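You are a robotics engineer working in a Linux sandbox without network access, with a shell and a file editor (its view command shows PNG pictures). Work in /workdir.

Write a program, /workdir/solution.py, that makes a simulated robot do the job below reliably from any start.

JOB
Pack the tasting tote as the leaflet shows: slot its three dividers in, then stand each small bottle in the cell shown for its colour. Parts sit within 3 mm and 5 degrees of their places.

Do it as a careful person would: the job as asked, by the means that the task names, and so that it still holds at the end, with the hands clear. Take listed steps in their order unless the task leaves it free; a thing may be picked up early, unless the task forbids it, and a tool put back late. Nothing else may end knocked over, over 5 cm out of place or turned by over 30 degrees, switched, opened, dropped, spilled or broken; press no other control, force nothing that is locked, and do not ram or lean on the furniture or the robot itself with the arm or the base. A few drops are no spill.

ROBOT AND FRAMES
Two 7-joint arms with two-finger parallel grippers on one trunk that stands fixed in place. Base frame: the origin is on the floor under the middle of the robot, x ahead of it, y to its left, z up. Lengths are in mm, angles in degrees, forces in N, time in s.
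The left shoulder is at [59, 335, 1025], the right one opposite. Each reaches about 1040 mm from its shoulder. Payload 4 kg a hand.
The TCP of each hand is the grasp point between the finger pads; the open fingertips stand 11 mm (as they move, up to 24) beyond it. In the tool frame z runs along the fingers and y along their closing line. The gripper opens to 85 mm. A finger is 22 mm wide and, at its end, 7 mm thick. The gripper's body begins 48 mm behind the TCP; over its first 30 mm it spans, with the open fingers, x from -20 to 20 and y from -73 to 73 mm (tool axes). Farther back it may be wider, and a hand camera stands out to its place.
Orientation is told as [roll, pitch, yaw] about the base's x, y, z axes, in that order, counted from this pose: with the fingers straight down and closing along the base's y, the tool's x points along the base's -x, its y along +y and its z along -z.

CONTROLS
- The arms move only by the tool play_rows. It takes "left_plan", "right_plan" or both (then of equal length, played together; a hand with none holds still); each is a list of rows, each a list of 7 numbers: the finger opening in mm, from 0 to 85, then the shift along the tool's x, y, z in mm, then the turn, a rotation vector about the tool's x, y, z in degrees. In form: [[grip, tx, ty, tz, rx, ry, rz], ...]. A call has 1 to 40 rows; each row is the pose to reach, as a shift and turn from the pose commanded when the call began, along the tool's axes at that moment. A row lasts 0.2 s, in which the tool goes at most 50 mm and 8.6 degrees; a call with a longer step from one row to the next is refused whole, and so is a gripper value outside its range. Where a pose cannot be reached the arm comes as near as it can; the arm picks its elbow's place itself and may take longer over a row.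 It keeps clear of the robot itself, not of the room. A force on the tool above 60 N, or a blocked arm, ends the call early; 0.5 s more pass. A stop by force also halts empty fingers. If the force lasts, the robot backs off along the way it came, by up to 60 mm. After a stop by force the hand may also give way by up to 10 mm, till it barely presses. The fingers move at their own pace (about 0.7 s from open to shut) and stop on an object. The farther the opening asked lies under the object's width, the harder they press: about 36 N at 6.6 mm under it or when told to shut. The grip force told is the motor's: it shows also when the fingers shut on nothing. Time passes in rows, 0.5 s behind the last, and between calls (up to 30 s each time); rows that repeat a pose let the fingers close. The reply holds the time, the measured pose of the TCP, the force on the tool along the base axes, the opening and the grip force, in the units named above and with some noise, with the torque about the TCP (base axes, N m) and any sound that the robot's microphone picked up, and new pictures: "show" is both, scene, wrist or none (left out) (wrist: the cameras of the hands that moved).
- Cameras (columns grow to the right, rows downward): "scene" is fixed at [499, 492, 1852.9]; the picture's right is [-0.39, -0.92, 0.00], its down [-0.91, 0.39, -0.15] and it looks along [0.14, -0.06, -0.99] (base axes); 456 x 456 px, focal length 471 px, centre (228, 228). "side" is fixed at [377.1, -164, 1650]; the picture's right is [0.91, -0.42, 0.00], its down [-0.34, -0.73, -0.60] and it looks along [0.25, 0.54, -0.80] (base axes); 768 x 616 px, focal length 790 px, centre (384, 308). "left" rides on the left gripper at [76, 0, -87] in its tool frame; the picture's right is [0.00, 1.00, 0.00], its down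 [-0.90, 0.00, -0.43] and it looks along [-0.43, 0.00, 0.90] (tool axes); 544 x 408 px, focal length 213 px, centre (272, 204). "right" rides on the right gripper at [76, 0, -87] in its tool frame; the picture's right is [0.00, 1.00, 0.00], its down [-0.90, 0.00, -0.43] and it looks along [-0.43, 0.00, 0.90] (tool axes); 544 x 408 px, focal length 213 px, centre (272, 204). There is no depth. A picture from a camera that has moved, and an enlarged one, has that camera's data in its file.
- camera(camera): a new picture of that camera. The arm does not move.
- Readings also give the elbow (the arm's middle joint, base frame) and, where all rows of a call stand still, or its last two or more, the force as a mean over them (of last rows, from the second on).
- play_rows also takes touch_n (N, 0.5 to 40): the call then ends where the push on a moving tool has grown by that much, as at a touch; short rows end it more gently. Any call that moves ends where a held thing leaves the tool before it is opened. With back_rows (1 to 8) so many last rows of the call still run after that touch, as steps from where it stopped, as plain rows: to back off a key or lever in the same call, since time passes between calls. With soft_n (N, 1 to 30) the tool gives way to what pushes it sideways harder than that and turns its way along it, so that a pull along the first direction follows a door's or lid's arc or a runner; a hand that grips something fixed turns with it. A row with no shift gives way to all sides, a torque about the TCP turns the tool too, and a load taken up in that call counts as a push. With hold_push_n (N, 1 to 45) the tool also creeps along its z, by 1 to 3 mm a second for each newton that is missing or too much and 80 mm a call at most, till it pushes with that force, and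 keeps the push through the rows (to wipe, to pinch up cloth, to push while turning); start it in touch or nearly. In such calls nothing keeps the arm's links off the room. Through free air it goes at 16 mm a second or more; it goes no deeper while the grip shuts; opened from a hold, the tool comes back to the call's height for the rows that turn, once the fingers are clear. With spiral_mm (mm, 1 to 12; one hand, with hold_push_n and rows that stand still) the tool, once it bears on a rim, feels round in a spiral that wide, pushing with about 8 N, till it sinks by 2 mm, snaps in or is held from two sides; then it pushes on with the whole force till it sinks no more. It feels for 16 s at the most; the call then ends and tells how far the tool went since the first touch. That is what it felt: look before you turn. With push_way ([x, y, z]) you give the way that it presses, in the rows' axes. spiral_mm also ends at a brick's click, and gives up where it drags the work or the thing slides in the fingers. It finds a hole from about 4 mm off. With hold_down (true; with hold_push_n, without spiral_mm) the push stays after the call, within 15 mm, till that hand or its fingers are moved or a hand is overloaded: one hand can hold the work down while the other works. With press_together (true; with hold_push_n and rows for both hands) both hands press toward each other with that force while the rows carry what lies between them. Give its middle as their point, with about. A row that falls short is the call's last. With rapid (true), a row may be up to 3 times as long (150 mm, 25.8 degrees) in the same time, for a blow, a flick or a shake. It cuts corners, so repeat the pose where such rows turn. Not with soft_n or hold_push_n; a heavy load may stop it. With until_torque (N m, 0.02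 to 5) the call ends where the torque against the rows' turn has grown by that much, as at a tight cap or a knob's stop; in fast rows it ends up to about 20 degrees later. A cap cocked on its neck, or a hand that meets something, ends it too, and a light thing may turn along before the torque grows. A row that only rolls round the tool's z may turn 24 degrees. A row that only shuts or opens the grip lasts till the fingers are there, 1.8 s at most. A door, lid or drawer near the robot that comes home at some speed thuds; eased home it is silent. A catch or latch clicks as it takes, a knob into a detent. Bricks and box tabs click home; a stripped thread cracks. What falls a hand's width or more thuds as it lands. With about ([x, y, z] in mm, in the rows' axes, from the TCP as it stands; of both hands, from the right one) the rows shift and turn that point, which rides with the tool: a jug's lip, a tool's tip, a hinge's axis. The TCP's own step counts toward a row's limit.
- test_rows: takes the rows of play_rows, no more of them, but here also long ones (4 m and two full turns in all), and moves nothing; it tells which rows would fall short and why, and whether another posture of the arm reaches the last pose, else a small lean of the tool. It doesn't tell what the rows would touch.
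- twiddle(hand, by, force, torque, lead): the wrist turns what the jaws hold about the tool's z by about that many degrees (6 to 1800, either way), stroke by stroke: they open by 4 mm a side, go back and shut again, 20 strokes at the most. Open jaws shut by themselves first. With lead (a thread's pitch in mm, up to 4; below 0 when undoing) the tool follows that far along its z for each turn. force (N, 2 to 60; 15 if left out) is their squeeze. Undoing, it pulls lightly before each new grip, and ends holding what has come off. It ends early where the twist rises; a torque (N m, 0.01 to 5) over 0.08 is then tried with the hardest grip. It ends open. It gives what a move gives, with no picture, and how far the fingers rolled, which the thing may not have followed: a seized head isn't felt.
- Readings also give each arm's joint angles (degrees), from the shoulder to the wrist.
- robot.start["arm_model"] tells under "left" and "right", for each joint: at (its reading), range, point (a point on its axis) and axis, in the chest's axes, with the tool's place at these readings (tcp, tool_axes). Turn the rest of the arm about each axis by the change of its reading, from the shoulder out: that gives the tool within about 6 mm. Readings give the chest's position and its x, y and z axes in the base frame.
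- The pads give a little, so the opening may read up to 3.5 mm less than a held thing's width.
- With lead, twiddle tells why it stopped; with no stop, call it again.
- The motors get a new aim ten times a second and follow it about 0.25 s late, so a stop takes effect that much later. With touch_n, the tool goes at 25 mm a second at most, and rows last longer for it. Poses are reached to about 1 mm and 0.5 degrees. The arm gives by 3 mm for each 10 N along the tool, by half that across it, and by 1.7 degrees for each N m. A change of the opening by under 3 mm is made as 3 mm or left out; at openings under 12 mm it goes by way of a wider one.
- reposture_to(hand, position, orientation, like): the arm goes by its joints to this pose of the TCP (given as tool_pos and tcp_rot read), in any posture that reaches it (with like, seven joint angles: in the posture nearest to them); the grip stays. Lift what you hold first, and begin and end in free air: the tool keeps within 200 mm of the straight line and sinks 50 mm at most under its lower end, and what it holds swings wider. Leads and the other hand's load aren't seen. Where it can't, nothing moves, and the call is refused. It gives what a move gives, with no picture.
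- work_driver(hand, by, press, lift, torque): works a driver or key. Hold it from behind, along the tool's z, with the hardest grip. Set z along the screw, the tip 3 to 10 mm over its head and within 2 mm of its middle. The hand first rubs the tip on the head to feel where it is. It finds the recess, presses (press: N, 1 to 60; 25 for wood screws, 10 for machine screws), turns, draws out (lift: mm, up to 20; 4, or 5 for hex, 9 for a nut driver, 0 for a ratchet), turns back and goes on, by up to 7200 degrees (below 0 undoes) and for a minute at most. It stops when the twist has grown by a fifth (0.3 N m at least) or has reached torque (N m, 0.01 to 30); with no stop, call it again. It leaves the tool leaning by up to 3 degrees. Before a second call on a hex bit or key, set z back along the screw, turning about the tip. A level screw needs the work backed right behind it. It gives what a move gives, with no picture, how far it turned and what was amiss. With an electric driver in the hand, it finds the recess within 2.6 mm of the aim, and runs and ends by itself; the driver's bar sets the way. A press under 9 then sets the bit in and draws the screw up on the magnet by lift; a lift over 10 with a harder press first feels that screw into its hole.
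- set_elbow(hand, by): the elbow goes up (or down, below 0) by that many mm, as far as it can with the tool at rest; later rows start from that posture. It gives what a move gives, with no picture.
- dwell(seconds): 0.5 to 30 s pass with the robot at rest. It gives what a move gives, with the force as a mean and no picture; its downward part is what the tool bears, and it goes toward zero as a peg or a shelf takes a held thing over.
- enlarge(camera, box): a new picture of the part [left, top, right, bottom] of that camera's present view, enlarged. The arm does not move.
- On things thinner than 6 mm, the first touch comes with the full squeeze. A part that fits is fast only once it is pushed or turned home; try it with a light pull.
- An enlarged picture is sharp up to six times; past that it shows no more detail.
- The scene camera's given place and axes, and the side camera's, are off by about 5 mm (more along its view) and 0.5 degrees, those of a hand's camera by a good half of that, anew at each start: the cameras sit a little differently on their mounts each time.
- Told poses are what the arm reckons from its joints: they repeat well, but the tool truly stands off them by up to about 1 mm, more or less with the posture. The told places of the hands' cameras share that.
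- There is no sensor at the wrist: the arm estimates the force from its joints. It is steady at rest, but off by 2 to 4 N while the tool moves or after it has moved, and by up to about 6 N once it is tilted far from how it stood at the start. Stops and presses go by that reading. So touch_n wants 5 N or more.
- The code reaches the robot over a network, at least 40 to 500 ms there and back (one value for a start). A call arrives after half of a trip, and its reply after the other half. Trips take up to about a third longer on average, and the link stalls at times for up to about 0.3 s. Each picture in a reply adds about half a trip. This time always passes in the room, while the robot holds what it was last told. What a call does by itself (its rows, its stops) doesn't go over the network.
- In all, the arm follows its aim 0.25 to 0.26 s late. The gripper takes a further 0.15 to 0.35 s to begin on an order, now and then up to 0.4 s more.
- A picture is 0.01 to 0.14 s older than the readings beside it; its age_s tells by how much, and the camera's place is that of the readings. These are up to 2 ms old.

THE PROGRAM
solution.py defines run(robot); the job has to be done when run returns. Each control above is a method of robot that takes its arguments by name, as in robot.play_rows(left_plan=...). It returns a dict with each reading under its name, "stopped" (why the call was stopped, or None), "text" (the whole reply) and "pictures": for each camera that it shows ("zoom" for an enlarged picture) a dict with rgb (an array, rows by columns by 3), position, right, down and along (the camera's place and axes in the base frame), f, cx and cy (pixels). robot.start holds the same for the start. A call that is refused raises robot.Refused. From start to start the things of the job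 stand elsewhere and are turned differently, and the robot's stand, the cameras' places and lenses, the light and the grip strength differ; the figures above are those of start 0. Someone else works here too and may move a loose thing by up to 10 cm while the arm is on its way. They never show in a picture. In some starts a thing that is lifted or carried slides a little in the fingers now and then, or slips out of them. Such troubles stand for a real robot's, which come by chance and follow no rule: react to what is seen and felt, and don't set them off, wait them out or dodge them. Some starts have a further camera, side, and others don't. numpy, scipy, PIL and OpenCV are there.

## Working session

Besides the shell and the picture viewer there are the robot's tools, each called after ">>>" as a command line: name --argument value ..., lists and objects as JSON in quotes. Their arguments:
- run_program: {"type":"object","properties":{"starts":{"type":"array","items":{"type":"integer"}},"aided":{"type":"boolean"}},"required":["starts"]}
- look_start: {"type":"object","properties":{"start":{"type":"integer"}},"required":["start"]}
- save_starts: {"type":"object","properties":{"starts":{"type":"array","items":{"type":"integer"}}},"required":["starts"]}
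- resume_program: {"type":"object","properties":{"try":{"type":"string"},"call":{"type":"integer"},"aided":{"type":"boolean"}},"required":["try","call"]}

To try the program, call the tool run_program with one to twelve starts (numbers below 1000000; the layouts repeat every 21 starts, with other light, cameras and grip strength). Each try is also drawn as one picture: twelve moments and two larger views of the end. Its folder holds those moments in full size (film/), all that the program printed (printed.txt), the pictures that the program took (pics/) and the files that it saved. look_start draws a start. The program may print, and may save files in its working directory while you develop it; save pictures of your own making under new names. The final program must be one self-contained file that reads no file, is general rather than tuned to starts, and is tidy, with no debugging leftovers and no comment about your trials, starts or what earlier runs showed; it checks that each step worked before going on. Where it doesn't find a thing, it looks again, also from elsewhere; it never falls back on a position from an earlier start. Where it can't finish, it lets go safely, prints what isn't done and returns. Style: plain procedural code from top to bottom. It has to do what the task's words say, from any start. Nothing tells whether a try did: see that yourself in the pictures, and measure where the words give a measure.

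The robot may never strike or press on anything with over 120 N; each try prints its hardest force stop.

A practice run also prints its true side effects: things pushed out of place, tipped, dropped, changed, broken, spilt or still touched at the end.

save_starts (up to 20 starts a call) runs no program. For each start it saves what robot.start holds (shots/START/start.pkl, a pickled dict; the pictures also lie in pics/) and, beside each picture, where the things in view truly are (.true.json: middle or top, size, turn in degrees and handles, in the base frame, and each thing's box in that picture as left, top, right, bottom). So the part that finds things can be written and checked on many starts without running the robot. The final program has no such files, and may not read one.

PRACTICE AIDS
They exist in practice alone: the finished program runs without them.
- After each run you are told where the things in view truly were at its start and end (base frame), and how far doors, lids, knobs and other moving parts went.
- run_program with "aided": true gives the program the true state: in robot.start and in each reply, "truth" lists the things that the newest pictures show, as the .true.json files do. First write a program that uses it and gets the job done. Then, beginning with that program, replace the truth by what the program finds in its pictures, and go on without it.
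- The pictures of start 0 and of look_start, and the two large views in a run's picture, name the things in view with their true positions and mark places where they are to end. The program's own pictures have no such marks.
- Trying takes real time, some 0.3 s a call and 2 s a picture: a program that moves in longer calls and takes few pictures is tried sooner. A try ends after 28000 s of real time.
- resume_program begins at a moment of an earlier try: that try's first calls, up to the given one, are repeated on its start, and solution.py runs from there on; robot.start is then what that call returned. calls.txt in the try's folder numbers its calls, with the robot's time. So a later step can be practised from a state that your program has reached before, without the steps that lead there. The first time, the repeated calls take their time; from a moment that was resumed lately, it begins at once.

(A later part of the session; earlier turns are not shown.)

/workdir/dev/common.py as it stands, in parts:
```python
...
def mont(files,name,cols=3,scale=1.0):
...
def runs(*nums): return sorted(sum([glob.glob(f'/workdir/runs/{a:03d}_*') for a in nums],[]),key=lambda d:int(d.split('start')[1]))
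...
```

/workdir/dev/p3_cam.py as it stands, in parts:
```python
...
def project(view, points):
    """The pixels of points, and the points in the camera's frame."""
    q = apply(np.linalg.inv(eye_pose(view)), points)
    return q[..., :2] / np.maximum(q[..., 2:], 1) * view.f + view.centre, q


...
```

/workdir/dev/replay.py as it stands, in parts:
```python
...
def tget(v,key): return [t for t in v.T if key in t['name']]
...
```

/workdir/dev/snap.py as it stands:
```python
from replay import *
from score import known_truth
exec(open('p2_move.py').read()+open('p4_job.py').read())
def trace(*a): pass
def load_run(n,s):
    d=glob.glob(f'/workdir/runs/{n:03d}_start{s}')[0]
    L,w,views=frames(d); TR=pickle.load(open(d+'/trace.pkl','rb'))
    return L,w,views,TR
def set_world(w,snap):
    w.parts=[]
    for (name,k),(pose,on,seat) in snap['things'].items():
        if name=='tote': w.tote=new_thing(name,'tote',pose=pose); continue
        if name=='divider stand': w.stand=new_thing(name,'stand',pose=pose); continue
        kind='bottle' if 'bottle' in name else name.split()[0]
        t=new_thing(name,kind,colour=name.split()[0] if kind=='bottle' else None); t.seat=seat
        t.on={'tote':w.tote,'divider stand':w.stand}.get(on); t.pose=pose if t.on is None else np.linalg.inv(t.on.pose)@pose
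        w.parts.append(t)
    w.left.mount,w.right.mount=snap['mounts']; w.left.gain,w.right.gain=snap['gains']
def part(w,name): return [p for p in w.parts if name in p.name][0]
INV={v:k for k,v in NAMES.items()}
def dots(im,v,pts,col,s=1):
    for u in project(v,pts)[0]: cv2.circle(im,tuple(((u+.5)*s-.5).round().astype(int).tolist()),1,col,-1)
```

>>> run_program --starts '[42,44,45,46,47,48,50,51,52,53,54,56]' --aided true

```text
start 42: the program ran to its end; ended at 121 s after 69 calls; force stops 0; side effects: none; picture: runs/016_start42/film.png
truly, at the start (base frame, mm): tasting tote middle [737.0, 382.0, 784.0], turned -89.0 degrees; short divider middle [626.0, 641.0, 798.0], turned -33.0 degrees; short divider middle [602.0, 603.0, 798.0], turned -33.0 degrees; long divider middle [650.0, 679.0, 809.0], turned -33.0 degrees; small elderberry bottle middle [591.0, 373.0, 832.0], turned 7.0 degrees; small gooseberry bottle middle [679.0, 97.0, 832.0], turned -126.0 degrees; small raspberry bottle middle [747.0, 218.0, 832.0], turned -26.0 degrees; small dandelion bottle middle [593.0, 68.0, 832.0], turned 148.0 degrees; small blueberry bottle middle [548.0, 292.0, 832.0], turned 154.0 degrees; small rosehip bottle middle [564.0, 157.0, 832.0], turned 18.0 degrees; divider stand middle [625.0, 640.0, 754.0], turned -123.0 degrees
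truly, at the end (base frame, mm): tasting tote middle [737.0, 383.0, 784.0], turned -89.0 degrees; short divider middle [733.0, 418.0, 845.0], turned 29.0 degrees; short divider middle [738.0, 411.0, 798.0], turned 1.0 degrees; long divider middle [651.0, 680.0, 809.0], turned -32.0 degrees; small elderberry bottle middle [591.0, 373.0, 832.0], turned 7.0 degrees; small gooseberry bottle middle [679.0, 97.0, 832.0], turned -126.0 degrees; small raspberry bottle middle [747.0, 218.0, 832.0], turned -26.0 degrees; small dandelion bottle middle [593.0, 68.0, 832.0], turned 148.0 degrees; small blueberry bottle middle [548.0, 292.0, 832.0], turned 154.0 degrees; small rosehip bottle middle [564.0, 157.0, 832.0], turned 18.0 degrees; divider stand middle [627.0, 642.0, 754.0], turned -122.0 degrees
Stopped, because lost. Not packed: short divider, long divider, purple bottle, red bottle, green bottle, yellow bottle, orange bottle, blue bottle.

start 44: the program ran to its end; ended at 108 s after 47 calls; force stops 0; side effects: none; picture: runs/016_start44/film.png
truly, at the start (base frame, mm): tasting tote middle [713.0, 376.0, 784.0], turned 132.0 degrees; short divider middle [621.0, 608.0, 798.0], turned 8.0 degrees; short divider middle [627.0, 564.0, 798.0], turned 8.0 degrees; long divider middle [615.0, 653.0, 809.0], turned 8.0 degrees; small elderberry bottle middle [611.0, 183.0, 832.0], turned 94.0 degrees; small gooseberry bottle middle [769.0, 177.0, 832.0], turned -131.0 degrees; small raspberry bottle middle [641.0, 45.0, 832.0], turned 55.0 degrees; small dandelion bottle middle [797.0, -12.0, 832.0], turned 47.0 degrees; small blueberry bottle middle [526.0, 410.0, 832.0], turned 109.0 degrees; small rosehip bottle middle [522.0, -76.0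, 832.0], turned -62.0 degrees; divider stand middle [622.0, 607.0, 754.0], turned -82.0 degrees
truly, at the end (base frame, mm): tasting tote middle [713.0, 376.0, 784.0], turned 132.0 degrees; short divider middle [621.0, 609.0, 798.0], turned 8.0 degrees; short divider middle [639.0, 519.0, 761.0], turned 47.0 degrees; long divider middle [615.0, 654.0, 809.0], turned 8.0 degrees; small elderberry bottle middle [611.0, 183.0, 832.0], turned 94.0 degrees; small gooseberry bottle middle [769.0, 177.0, 832.0], turned -131.0 degrees; small raspberry bottle middle [641.0, 45.0, 832.0], turned 55.0 degrees; small dandelion bottle middle [797.0, -12.0, 832.0], turned 47.0 degrees; small blueberry bottle middle [526.0, 410.0, 832.0], turned 109.0 degrees; small rosehip bottle middle [522.0, -76.0, 832.0], turned -62.0 degrees; divider stand middle [621.0, 608.0, 754.0], turned -82.0 degrees
Stopped, because lost. Not packed: short divider, short divider, long divider, purple bottle, green bottle, red bottle, yellow bottle, blue bottle, orange bottle.

start 45: the program ran to its end; ended at 153 s after 91 calls; force stops 0; side effects: none; picture: runs/016_start45/film.png
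truly, at the start (base frame, mm): tasting tote middle [750.0, 389.0, 784.0], turned 121.0 degrees; short divider middle [668.0, 629.0, 798.0], turned 18.0 degrees; short divider middle [682.0, 586.0, 798.0], turned 18.0 degrees; long divider middle [653.0, 672.0, 809.0], turned 18.0 degrees; small elderberry bottle middle [582.0, -93.0, 832.0], turned 77.0 degrees; small gooseberry bottle middle [748.0, 127.0, 832.0], turned 122.0 degrees; small raspberry bottle middle [571.0, 67.0, 832.0], turned 10.0 degrees; small dandelion bottle middle [570.0, 295.0, 832.0], turned 94.0 degrees; small blueberry bottle middle [539.0, 487.0, 832.0], turned 101.0 degrees; small rosehip bottle middle [732.0, -72.0, 832.0], turned -163.0 degrees
truly, at the end (base frame, mm): tasting tote middle [750.0, 389.0, 784.0], turned 121.0 degrees; short divider middle [736.0, 413.0, 798.0], turned 31.0 degrees; short divider middle [764.0, 365.0, 798.0], turned 31.0 degrees; long divider middle [577.0, 401.0, 785.0], turned -106.0 degrees; small elderberry bottle middle [582.0, -93.0, 832.0], turned 77.0 degrees; small gooseberry bottle middle [748.0, 127.0, 832.0], turned 122.0 degrees; small raspberry bottle middle [571.0, 67.0, 832.0], turned 10.0 degrees; small dandelion bottle middle [570.0, 295.0, 832.0], turned 94.0 degrees; small blueberry bottle middle [539.0, 487.0, 832.0], turned 101.0 degrees; small rosehip bottle middle [732.0, -72.0, 832.0], turned -163.0 degrees; divider stand middle [667.0, 629.0, 754.0], turned -72.0 degrees
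Stopped, because lost. Not packed: long divider, purple bottle, green bottle, red bottle, yellow bottle, blue bottle, orange bottle.

start 46: the program ran to its end; ended at 124 s after 70 calls; force stops 0; side effects: none; picture: runs/016_start46/film.png
truly, at the start (base frame, mm): tasting tote middle [697.0, 365.0, 784.0], turned -93.0 degrees; short divider middle [674.0, 632.0, 798.0], turned 22.0 degrees; short divider middle [691.0, 591.0, 798.0], turned 22.0 degrees; long divider middle [657.0, 674.0, 809.0], turned 22.0 degrees; small elderberry bottle middle [564.0, 382.0, 832.0], turned -145.0 degrees; small gooseberry bottle middle [774.0, 166.0, 832.0], turned -39.0 degrees; small raspberry bottle middle [539.0, 64.0, 832.0], turned -125.0 degrees; small dandelion bottle middle [551.0, 155.0, 832.0], turned -53.0 degrees; small blueberry bottle middle [730.0, 54.0, 832.0], turned -26.0 degrees; small rosehip bottle middle [642.0, 105.0, 832.0], turned -57.0 degrees
truly, at the end (base frame, mm): tasting tote middle [697.0, 365.0, 784.0], turned -93.0 degrees; short divider middle [696.0, 337.0, 798.0], turned -3.0 degrees; short divider middle [700.0, 393.0, 798.0], turned -3.0 degrees; long divider middle [656.0, 677.0, 809.0], turned 22.0 degrees; small elderberry bottle middle [564.0, 382.0, 832.0], turned -145.0 degrees; small gooseberry bottle middle [774.0, 166.0, 832.0], turned -39.0 degrees; small raspberry bottle middle [539.0, 64.0, 832.0], turned -125.0 degrees; small dandelion bottle middle [551.0, 155.0, 832.0], turned -53.0 degrees; small blueberry bottle middle [730.0, 54.0, 832.0], turned -26.0 degrees; small rosehip bottle middle [642.0, 105.0, 832.0], turned -57.0 degrees; divider stand middle [674.0, 632.0, 754.0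], turned -68.0 degrees
Stopped, because lost. Not packed: short divider, long divider, purple bottle, green bottle, red bottle, yellow bottle, blue bottle, orange bottle.

start 47: the program ran to its end; ended at 81 s after 47 calls; force stops 0; side effects: none; picture: runs/016_start47/film.png
truly, at the start (base frame, mm): tasting tote middle [711.0, 295.0, 784.0], turned 115.0 degrees; short divider middle [649.0, 528.0, 798.0], turned 3.0 degrees; short divider middle [651.0, 484.0, 798.0], turned 3.0 degrees; long divider middle [647.0, 574.0, 809.0], turned 3.0 degrees; small elderberry bottle middle [655.0, 51.0, 832.0], turned 14.0 degrees; small gooseberry bottle middle [759.0, -44.0, 832.0], turned -58.0 degrees; small raspberry bottle middle [807.0, 97.0, 832.0], turned -115.0 degrees; small dandelion bottle middle [652.0, -95.0, 832.0], turned 158.0 degrees; small blueberry bottle middle [577.0, 87.0, 832.0], turned 178.0 degrees; small rosehip bottle middle [548.0, 262.0, 832.0], turned 6.0 degrees
truly, at the end (base frame, mm): tasting tote middle [711.0, 296.0, 784.0], turned 115.0 degrees; short divider middle [649.0, 530.0, 798.0], turned 3.0 degrees; short divider middle [706.0, 303.0, 750.0], turned -69.0 degrees; long divider middle [647.0, 575.0, 809.0], turned 3.0 degrees; small elderberry bottle middle [655.0, 51.0, 832.0], turned 14.0 degrees; small gooseberry bottle middle [759.0, -44.0, 832.0], turned -58.0 degrees; small raspberry bottle middle [807.0, 97.0, 832.0], turned -115.0 degrees; small dandelion bottle middle [652.0, -95.0, 832.0], turned 158.0 degrees; small blueberry bottle middle [577.0, 87.0, 832.0], turned 178.0 degrees; small rosehip bottle middle [548.0, 262.0, 832.0], turned 6.0 degrees; divider stand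 middle [649.0, 528.0, 754.0], turned -87.0 degrees
Stopped, because lost. Not packed: short divider, short divider, long divider, purple bottle, green bottle, red bottle, yellow bottle, blue bottle, orange bottle.

start 48: the program ran to its end; ended at 88 s after 47 calls; force stops 0; side effects: none; picture: runs/016_start48/film.png
truly, at the start (base frame, mm): tasting tote middle [708.0, 372.0, 784.0], turned -103.0 degrees; short divider middle [671.0, 634.0, 798.0], turned 0.0 degrees; short divider middle [671.0, 589.0, 798.0], turned 0.0 degrees; long divider middle [671.0, 679.0, 809.0], turned 0.0 degrees; small elderberry bottle middle [556.0, 409.0, 832.0], turned -78.0 degrees; small gooseberry bottle middle [735.0, 168.0, 832.0], turned 111.0 degrees; small raspberry bottle middle [530.0, -2.0, 832.0], turned -98.0 degrees; small dandelion bottle middle [702.0, -63.0, 832.0], turned 159.0 degrees; small blueberry bottle middle [630.0, 154.0, 832.0], turned 133.0 degrees; small rosehip bottle middle [790.0, 32.0, 832.0], turned 0.0 degrees; divider stand middle [671.0, 632.0, 754.0], turned -90.0 degrees
truly, at the end (base frame, mm): tasting tote middle [708.0, 372.0, 784.0], turned -103.0 degrees; short divider middle [671.0, 636.0, 798.0], turned 0.0 degrees; short divider middle [670.0, 526.0, 742.0], turned 0.0 degrees; long divider middle [671.0, 681.0, 809.0], turned 0.0 degrees; small elderberry bottle middle [556.0, 409.0, 832.0], turned -78.0 degrees; small gooseberry bottle middle [735.0, 168.0, 832.0], turned 111.0 degrees; small raspberry bottle middle [530.0, -2.0, 832.0], turned -98.0 degrees; small dandelion bottle middle [702.0, -63.0, 832.0], turned 159.0 degrees; small blueberry bottle middle [630.0, 154.0, 832.0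], turned 133.0 degrees; small rosehip bottle middle [790.0, 32.0, 832.0], turned 0.0 degrees; divider stand middle [671.0, 636.0, 754.0], turned -90.0 degrees
Stopped, because lost. Not packed: short divider, short divider, long divider, purple bottle, green bottle, red bottle, yellow bottle, blue bottle, orange bottle.

start 50: the program ran to its end; ended at 161 s after 91 calls; force stops 0; side effects: none; picture: runs/016_start50/film.png
truly, at the start (base frame, mm): tasting tote middle [716.0, 271.0, 784.0], turned -177.0 degrees; short divider middle [619.0, 507.0, 798.0], turned -27.0 degrees; short divider middle [598.0, 467.0, 798.0], turned -27.0 degrees; long divider middle [639.0, 547.0, 809.0], turned -27.0 degrees; small elderberry bottle middle [757.0, 144.0, 832.0], turned -161.0 degrees; small gooseberry bottle middle [623.0, -37.0, 832.0], turned -1.0 degrees; small raspberry bottle middle [623.0, 120.0, 832.0], turned -145.0 degrees; small dandelion bottle middle [535.0, -7.0, 832.0], turned 151.0 degrees; small blueberry bottle middle [562.0, 300.0, 832.0], turned -165.0 degrees; small rosehip bottle middle [707.0, 25.0, 832.0], turned 35.0 degrees; divider stand middle [618.0, 505.0, 754.0], turned -117.0 degrees
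truly, at the end (base frame, mm): tasting tote middle [717.0, 271.0, 784.0], turned -177.0 degrees; short divider middle [688.0, 269.0, 798.0], turned -87.0 degrees; short divider middle [745.0, 272.0, 798.0], turned -87.0 degrees; long divider middle [695.0, 354.0, 795.0], turned 3.0 degrees; small elderberry bottle middle [757.0, 144.0, 832.0], turned -161.0 degrees; small gooseberry bottle middle [623.0, -37.0, 832.0], turned -1.0 degrees; small raspberry bottle middle [623.0, 120.0, 832.0], turned -145.0 degrees; small dandelion bottle middle [535.0, -7.0, 832.0], turned 151.0 degrees; small blueberry bottle middle [562.0, 300.0, 832.0], turned -165.0 degrees; small rosehip bottle middle [707.0, 25.0, 832.0], turned 35.0 degrees; divider stand middle [619.0, 507.0, 754.0], turned -118.0 degrees
Stopped, because lost. Not packed: long divider, purple bottle, green bottle, red bottle, yellow bottle, blue bottle, orange bottle.

start 51: the program ran to its end; ended at 146 s after 91 calls; force stops 0; side effects: tt long on the floor; picture: runs/016_start51/film.png
truly, at the start (base frame, mm): tasting tote middle [715.0, 484.0, 784.0], turned 66.0 degrees; short divider middle [611.0, 710.0, 798.0], turned 23.0 degrees; short divider middle [629.0, 669.0, 798.0], turned 23.0 degrees; long divider middle [593.0, 752.0, 809.0], turned 23.0 degrees; small elderberry bottle middle [753.0, 258.0, 832.0], turned -16.0 degrees; small gooseberry bottle middle [642.0, 121.0, 832.0], turned -42.0 degrees; small raspberry bottle middle [552.0, 402.0, 832.0], turned -162.0 degrees; small dandelion bottle middle [589.0, -17.0, 832.0], turned 13.0 degrees; small blueberry bottle middle [520.0, 501.0, 832.0], turned 127.0 degrees; small rosehip bottle middle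 [599.0, 220.0, 832.0], turned -130.0 degrees; divider stand middle [611.0, 709.0, 754.0], turned -67.0 degrees
truly, at the end (base frame, mm): tasting tote middle [715.0, 484.0, 784.0], turned 66.0 degrees; short divider middle [702.0, 458.0, 798.0], turned -24.0 degrees; short divider middle [725.0, 510.0, 798.0], turned -24.0 degrees; long divider middle [562.0, 1123.0, 2.0], turned -88.0 degrees; small elderberry bottle middle [753.0, 258.0, 832.0], turned -16.0 degrees; small gooseberry bottle middle [642.0, 121.0, 832.0], turned -42.0 degrees; small raspberry bottle middle [552.0, 402.0, 832.0], turned -162.0 degrees; small dandelion bottle middle [589.0, -17.0, 832.0], turned 13.0 degrees; small blueberry bottle middle [520.0, 501.0, 832.0], turned 127.0 degrees; small rosehip bottle middle [599.0, 220.0, 832.0], turned -130.0 degrees; divider stand middle [610.0, 713.0, 754.0], turned -67.0 degrees
Stopped, because lost. Not packed: long divider, red bottle, green bottle, purple bottle, orange bottle, blue bottle, yellow bottle.

start 52: the program ran to its end; ended at 154 s after 92 calls; force stops 0; side effects: none; picture: runs/016_start52/film.png
truly, at the start (base frame, mm): tasting tote middle [668.0, 483.0, 784.0], turned 168.0 degrees; short divider middle [599.0, 676.0, 798.0], turned 5.0 degrees; short divider middle [603.0, 631.0, 798.0], turned 5.0 degrees; long divider middle [595.0, 721.0, 809.0], turned 5.0 degrees; small elderberry bottle middle [603.0, 64.0, 832.0], turned -79.0 degrees; small gooseberry bottle middle [562.0, -27.0, 832.0], turned -92.0 degrees; small raspberry bottle middle [662.0, 322.0, 832.0], turned -125.0 degrees; small dandelion bottle middle [558.0, 324.0, 832.0], turned 119.0 degrees; small blueberry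 bottle middle [614.0, 216.0, 832.0], turned -66.0 degrees; small rosehip bottle middle [728.0, 62.0, 832.0], turned 38.0 degrees; divider stand middle [599.0, 675.0, 754.0], turned -85.0 degrees
truly, at the end (base frame, mm): tasting tote middle [668.0, 483.0, 784.0], turned 168.0 degrees; short divider middle [640.0, 489.0, 798.0], turned 78.0 degrees; short divider middle [697.0, 476.0, 798.0], turned 78.0 degrees; long divider middle [668.0, 482.0, 809.0], turned -12.0 degrees; small elderberry bottle middle [603.0, 64.0, 832.0], turned -79.0 degrees; small gooseberry bottle middle [562.0, -27.0, 832.0], turned -92.0 degrees; small raspberry bottle middle [662.0, 322.0, 832.0], turned -125.0 degrees; small dandelion bottle middle [558.0, 324.0, 832.0], turned 119.0 degrees; small blueberry bottle middle [614.0, 216.0, 832.0], turned -66.0 degrees; small rosehip bottle middle [728.0, 62.0, 832.0], turned 38.0 degrees; divider stand middle [599.0, 676.0, 754.0], turned -85.0 degrees
Stopped, because lost. Not packed: long divider, purple bottle, green bottle, red bottle, yellow bottle, blue bottle, orange bottle.

start 53: the program ran to its end; ended at 115 s after 69 calls; force stops 0; side effects: none; picture: runs/016_start53/film.png
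truly, at the start (base frame, mm): tasting tote middle [706.0, 382.0, 784.0], turned -83.0 degrees; short divider middle [666.0, 616.0, 798.0], turned -27.0 degrees; short divider middle [646.0, 576.0, 798.0], turned -27.0 degrees; long divider middle [686.0, 657.0, 809.0], turned -27.0 degrees; small elderberry bottle middle [691.0, 204.0, 832.0], turned -157.0 degrees; small gooseberry bottle middle [515.0, 161.0, 832.0], turned -38.0 degrees; small raspberry bottle middle [636.0, 45.0, 832.0], turned -69.0 degrees; small dandelion bottle middle [568.0, -88.0, 832.0], turned 3.0 degrees; small blueberry bottle middle [807.0, 74.0, 832.0], turned -72.0 degrees; small rosehip bottle middle [518.0, 460.0, 832.0], turned 64.0 degrees; divider stand middle [665.0, 615.0, 754.0], turned -117.0 degrees
truly, at the end (base frame, mm): tasting tote middle [706.0, 382.0, 784.0], turned -83.0 degrees; short divider middle [671.0, 502.0, 785.0], turned 7.0 degrees; short divider middle [710.0, 354.0, 798.0], turned 7.0 degrees; long divider middle [686.0, 656.0, 809.0], turned -27.0 degrees; small elderberry bottle middle [691.0, 204.0, 832.0], turned -157.0 degrees; small gooseberry bottle middle [515.0, 161.0, 832.0], turned -38.0 degrees; small raspberry bottle middle [636.0, 45.0, 832.0], turned -69.0 degrees; small dandelion bottle middle [568.0, -88.0, 832.0], turned 3.0 degrees; small blueberry bottle middle [807.0, 74.0, 832.0], turned -72.0 degrees; small rosehip bottle middle [518.0, 460.0, 832.0], turned 64.0 degrees; divider stand middle [666.0, 616.0, 754.0], turned -117.0 degrees
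Stopped, because lost. Not packed: short divider, long divider, red bottle, green bottle, purple bottle, orange bottle, blue bottle, yellow bottle.

start 54: the program ran to its end; ended at 130 s after 69 calls; force stops 0; side effects: none; picture: runs/016_start54/film.png
truly, at the start (base frame, mm): tasting tote middle [742.0, 414.0, 784.0], turned 93.0 degrees; short divider middle [616.0, 624.0, 798.0], turned -18.0 degrees; short divider middle [602.0, 582.0, 798.0], turned -18.0 degrees; long divider middle [630.0, 667.0, 809.0], turned -18.0 degrees; small elderberry bottle middle [612.0, -35.0, 832.0], turned -164.0 degrees; small gooseberry bottle middle [749.0, -84.0, 832.0], turned -1.0 degrees; small raspberry bottle middle [575.0, 51.0, 832.0], turned 156.0 degrees; small dandelion bottle middle [645.0, 184.0, 832.0], turned 100.0 degrees; small blueberry bottle middle [532.0, 256.0, 832.0], turned 16.0 degrees; small rosehip bottle middle [614.0, 418.0, 832.0], turned -21.0 degrees; divider stand middle [615.0, 623.0, 754.0], turned -108.0 degrees
truly, at the end (base frame, mm): tasting tote middle [742.0, 415.0, 784.0], turned 93.0 degrees; short divider middle [589.0, 547.0, 761.0], turned -18.0 degrees; short divider middle [740.0, 443.0, 798.0], turned 3.0 degrees; long divider middle [631.0, 670.0, 809.0], turned -18.0 degrees; small elderberry bottle middle [612.0, -35.0, 832.0], turned -164.0 degrees; small gooseberry bottle middle [749.0, -84.0, 832.0], turned -1.0 degrees; small raspberry bottle middle [575.0, 51.0, 832.0], turned 156.0 degrees; small dandelion bottle middle [645.0, 184.0, 832.0], turned 100.0 degrees; small blueberry bottle middle [532.0, 256.0, 832.0], turned 16.0 degrees; small rosehip bottle middle [614.0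, 418.0, 832.0], turned -21.0 degrees; divider stand middle [616.0, 625.0, 754.0], turned -108.0 degrees
Stopped, because lost. Not packed: short divider, long divider, red bottle, green bottle, purple bottle, orange bottle, blue bottle, yellow bottle.

start 56: the program ran to its end; ended at 89 s after 47 calls; force stops 0; side effects: none; picture: runs/016_start56/film.png
truly, at the start (base frame, mm): tasting tote middle [673.0, 373.0, 784.0], turned -3.0 degrees; short divider middle [602.0, 528.0, 798.0], turned 6.0 degrees; short divider middle [607.0, 484.0, 798.0], turned 6.0 degrees; long divider middle [597.0, 573.0, 809.0], turned 6.0 degrees; small elderberry bottle middle [616.0, 182.0, 832.0], turned 111.0 degrees; small gooseberry bottle middle [583.0, 16.0, 832.0], turned 78.0 degrees; small raspberry bottle middle [685.0, -70.0, 832.0], turned 102.0 degrees; small dandelion bottle middle [673.0, 97.0, 832.0], turned 150.0 degrees; small blueberry bottle middle [534.0, 138.0, 832.0], turned 0.0 degrees; small rosehip bottle middle [534.0, -112.0, 832.0], turned -76.0 degrees; divider stand middle [602.0, 527.0, 754.0], turned -84.0 degrees
truly, at the end (base frame, mm): tasting tote middle [673.0, 373.0, 784.0], turned -3.0 degrees; short divider middle [602.0, 529.0, 798.0], turned 6.0 degrees; short divider middle [692.0, 382.0, 797.0], turned 40.0 degrees; long divider middle [597.0, 574.0, 809.0], turned 6.0 degrees; small elderberry bottle middle [616.0, 182.0, 832.0], turned 111.0 degrees; small gooseberry bottle middle [583.0, 16.0, 832.0], turned 78.0 degrees; small raspberry bottle middle [685.0, -70.0, 832.0], turned 102.0 degrees; small dandelion bottle middle [673.0, 97.0, 832.0], turned 150.0 degrees; small blueberry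 bottle middle [534.0, 138.0, 832.0], turned 0.0 degrees; small rosehip bottle middle [534.0, -112.0, 832.0], turned -76.0 degrees; divider stand middle [602.0, 530.0, 754.0], turned -84.0 degrees
Stopped, because lost. Not packed: short divider, short divider, long divider, red bottle, green bottle, purple bottle, orange bottle, blue bottle, yellow bottle.
```

```bash
cd /workdir/dev; cat > t11.py <<'EOF'
from snap import *
ims=[]
for d in runs(int(sys.argv[1])):
    s=int(d.split('start')[1]); L,w,views,TR=load_run(int(sys.argv[1]),s)
    dr=[t for t in TR if t['label']=='DROP'][0]; name=dr['part']; key=INV.get(name.split()[0],name)
    vs=[v for v in views if v.i>dr['call']]
    T=tget(vs[-1],key); t=max(T,key=lambda t:t['tilt']*10+(-t['centre'][1]/100))
    print(s,name,round(dr['values'][0],2),t['centre'],t['yaw'],t['tilt'],t['size'])
    for v in ([v for v in vs if v.hand.name=='left'][1],[v for v in vs if v.hand.name=='right'][0]):
        c=project(v,t['centre'])[0].astype(int); r=80; x0,y0=np.clip(c-r,0,np.array(v.rgb.shape[1::-1])-2*r)
        im=cv2.resize(v.rgb[y0:y0+2*r,x0:x0+2*r].astype(np.uint8),(256,256),interpolation=cv2.INTER_CUBIC); cv2.putText(im,str(s),(5,20),0,.6,(255,255,0),1); ims.append(im)
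mont(ims,'m.png',6)
EOF
python t11.py 16
```

```text
42 short divider 0.85 [733.0, 418.0, 845.0] 29.0 54 [119.0, 4.0, 100.0]
44 short divider 0.16 [639.0, 519.0, 761.0] 47.0 102 [119.0, 4.0, 100.0]
45 long divider 0.54 [577.0, 401.0, 785.0] -106.0 112 [176.0, 4.0, 122.0]
46 short divider 1.25 [696.0, 337.0, 798.0] -3.0 0 [119.0, 4.0, 100.0]
47 short divider 0.89 [706.0, 303.0, 750.0] -69.0 90 [119.0, 4.0, 100.0]
48 short divider 0.23 [670.0, 526.0, 742.0] 0.0 90 [119.0, 4.0, 100.0]
50 long divider 0.64 [695.0, 354.0, 795.0] 3.0 26 [176.0, 4.0, 122.0]
51 long divider 0.63 [562.0, 1123.0, 2.0] -88.0 90 [176.0, 4.0, 122.0]
52 long divider 1.12 [668.0, 482.0, 809.0] -12.0 0 [176.0, 4.0, 122.0]
53 short divider 0.47 [671.0, 502.0, 785.0] 7.0 26 [119.0, 4.0, 100.0]
54 short divider 0.15 [589.0, 547.0, 761.0] -18.0 112 [119.0, 4.0, 100.0]
56 short divider 0.69 [692.0, 382.0, 797.0] 40.0 11 [119.0, 4.0, 100.0]
```

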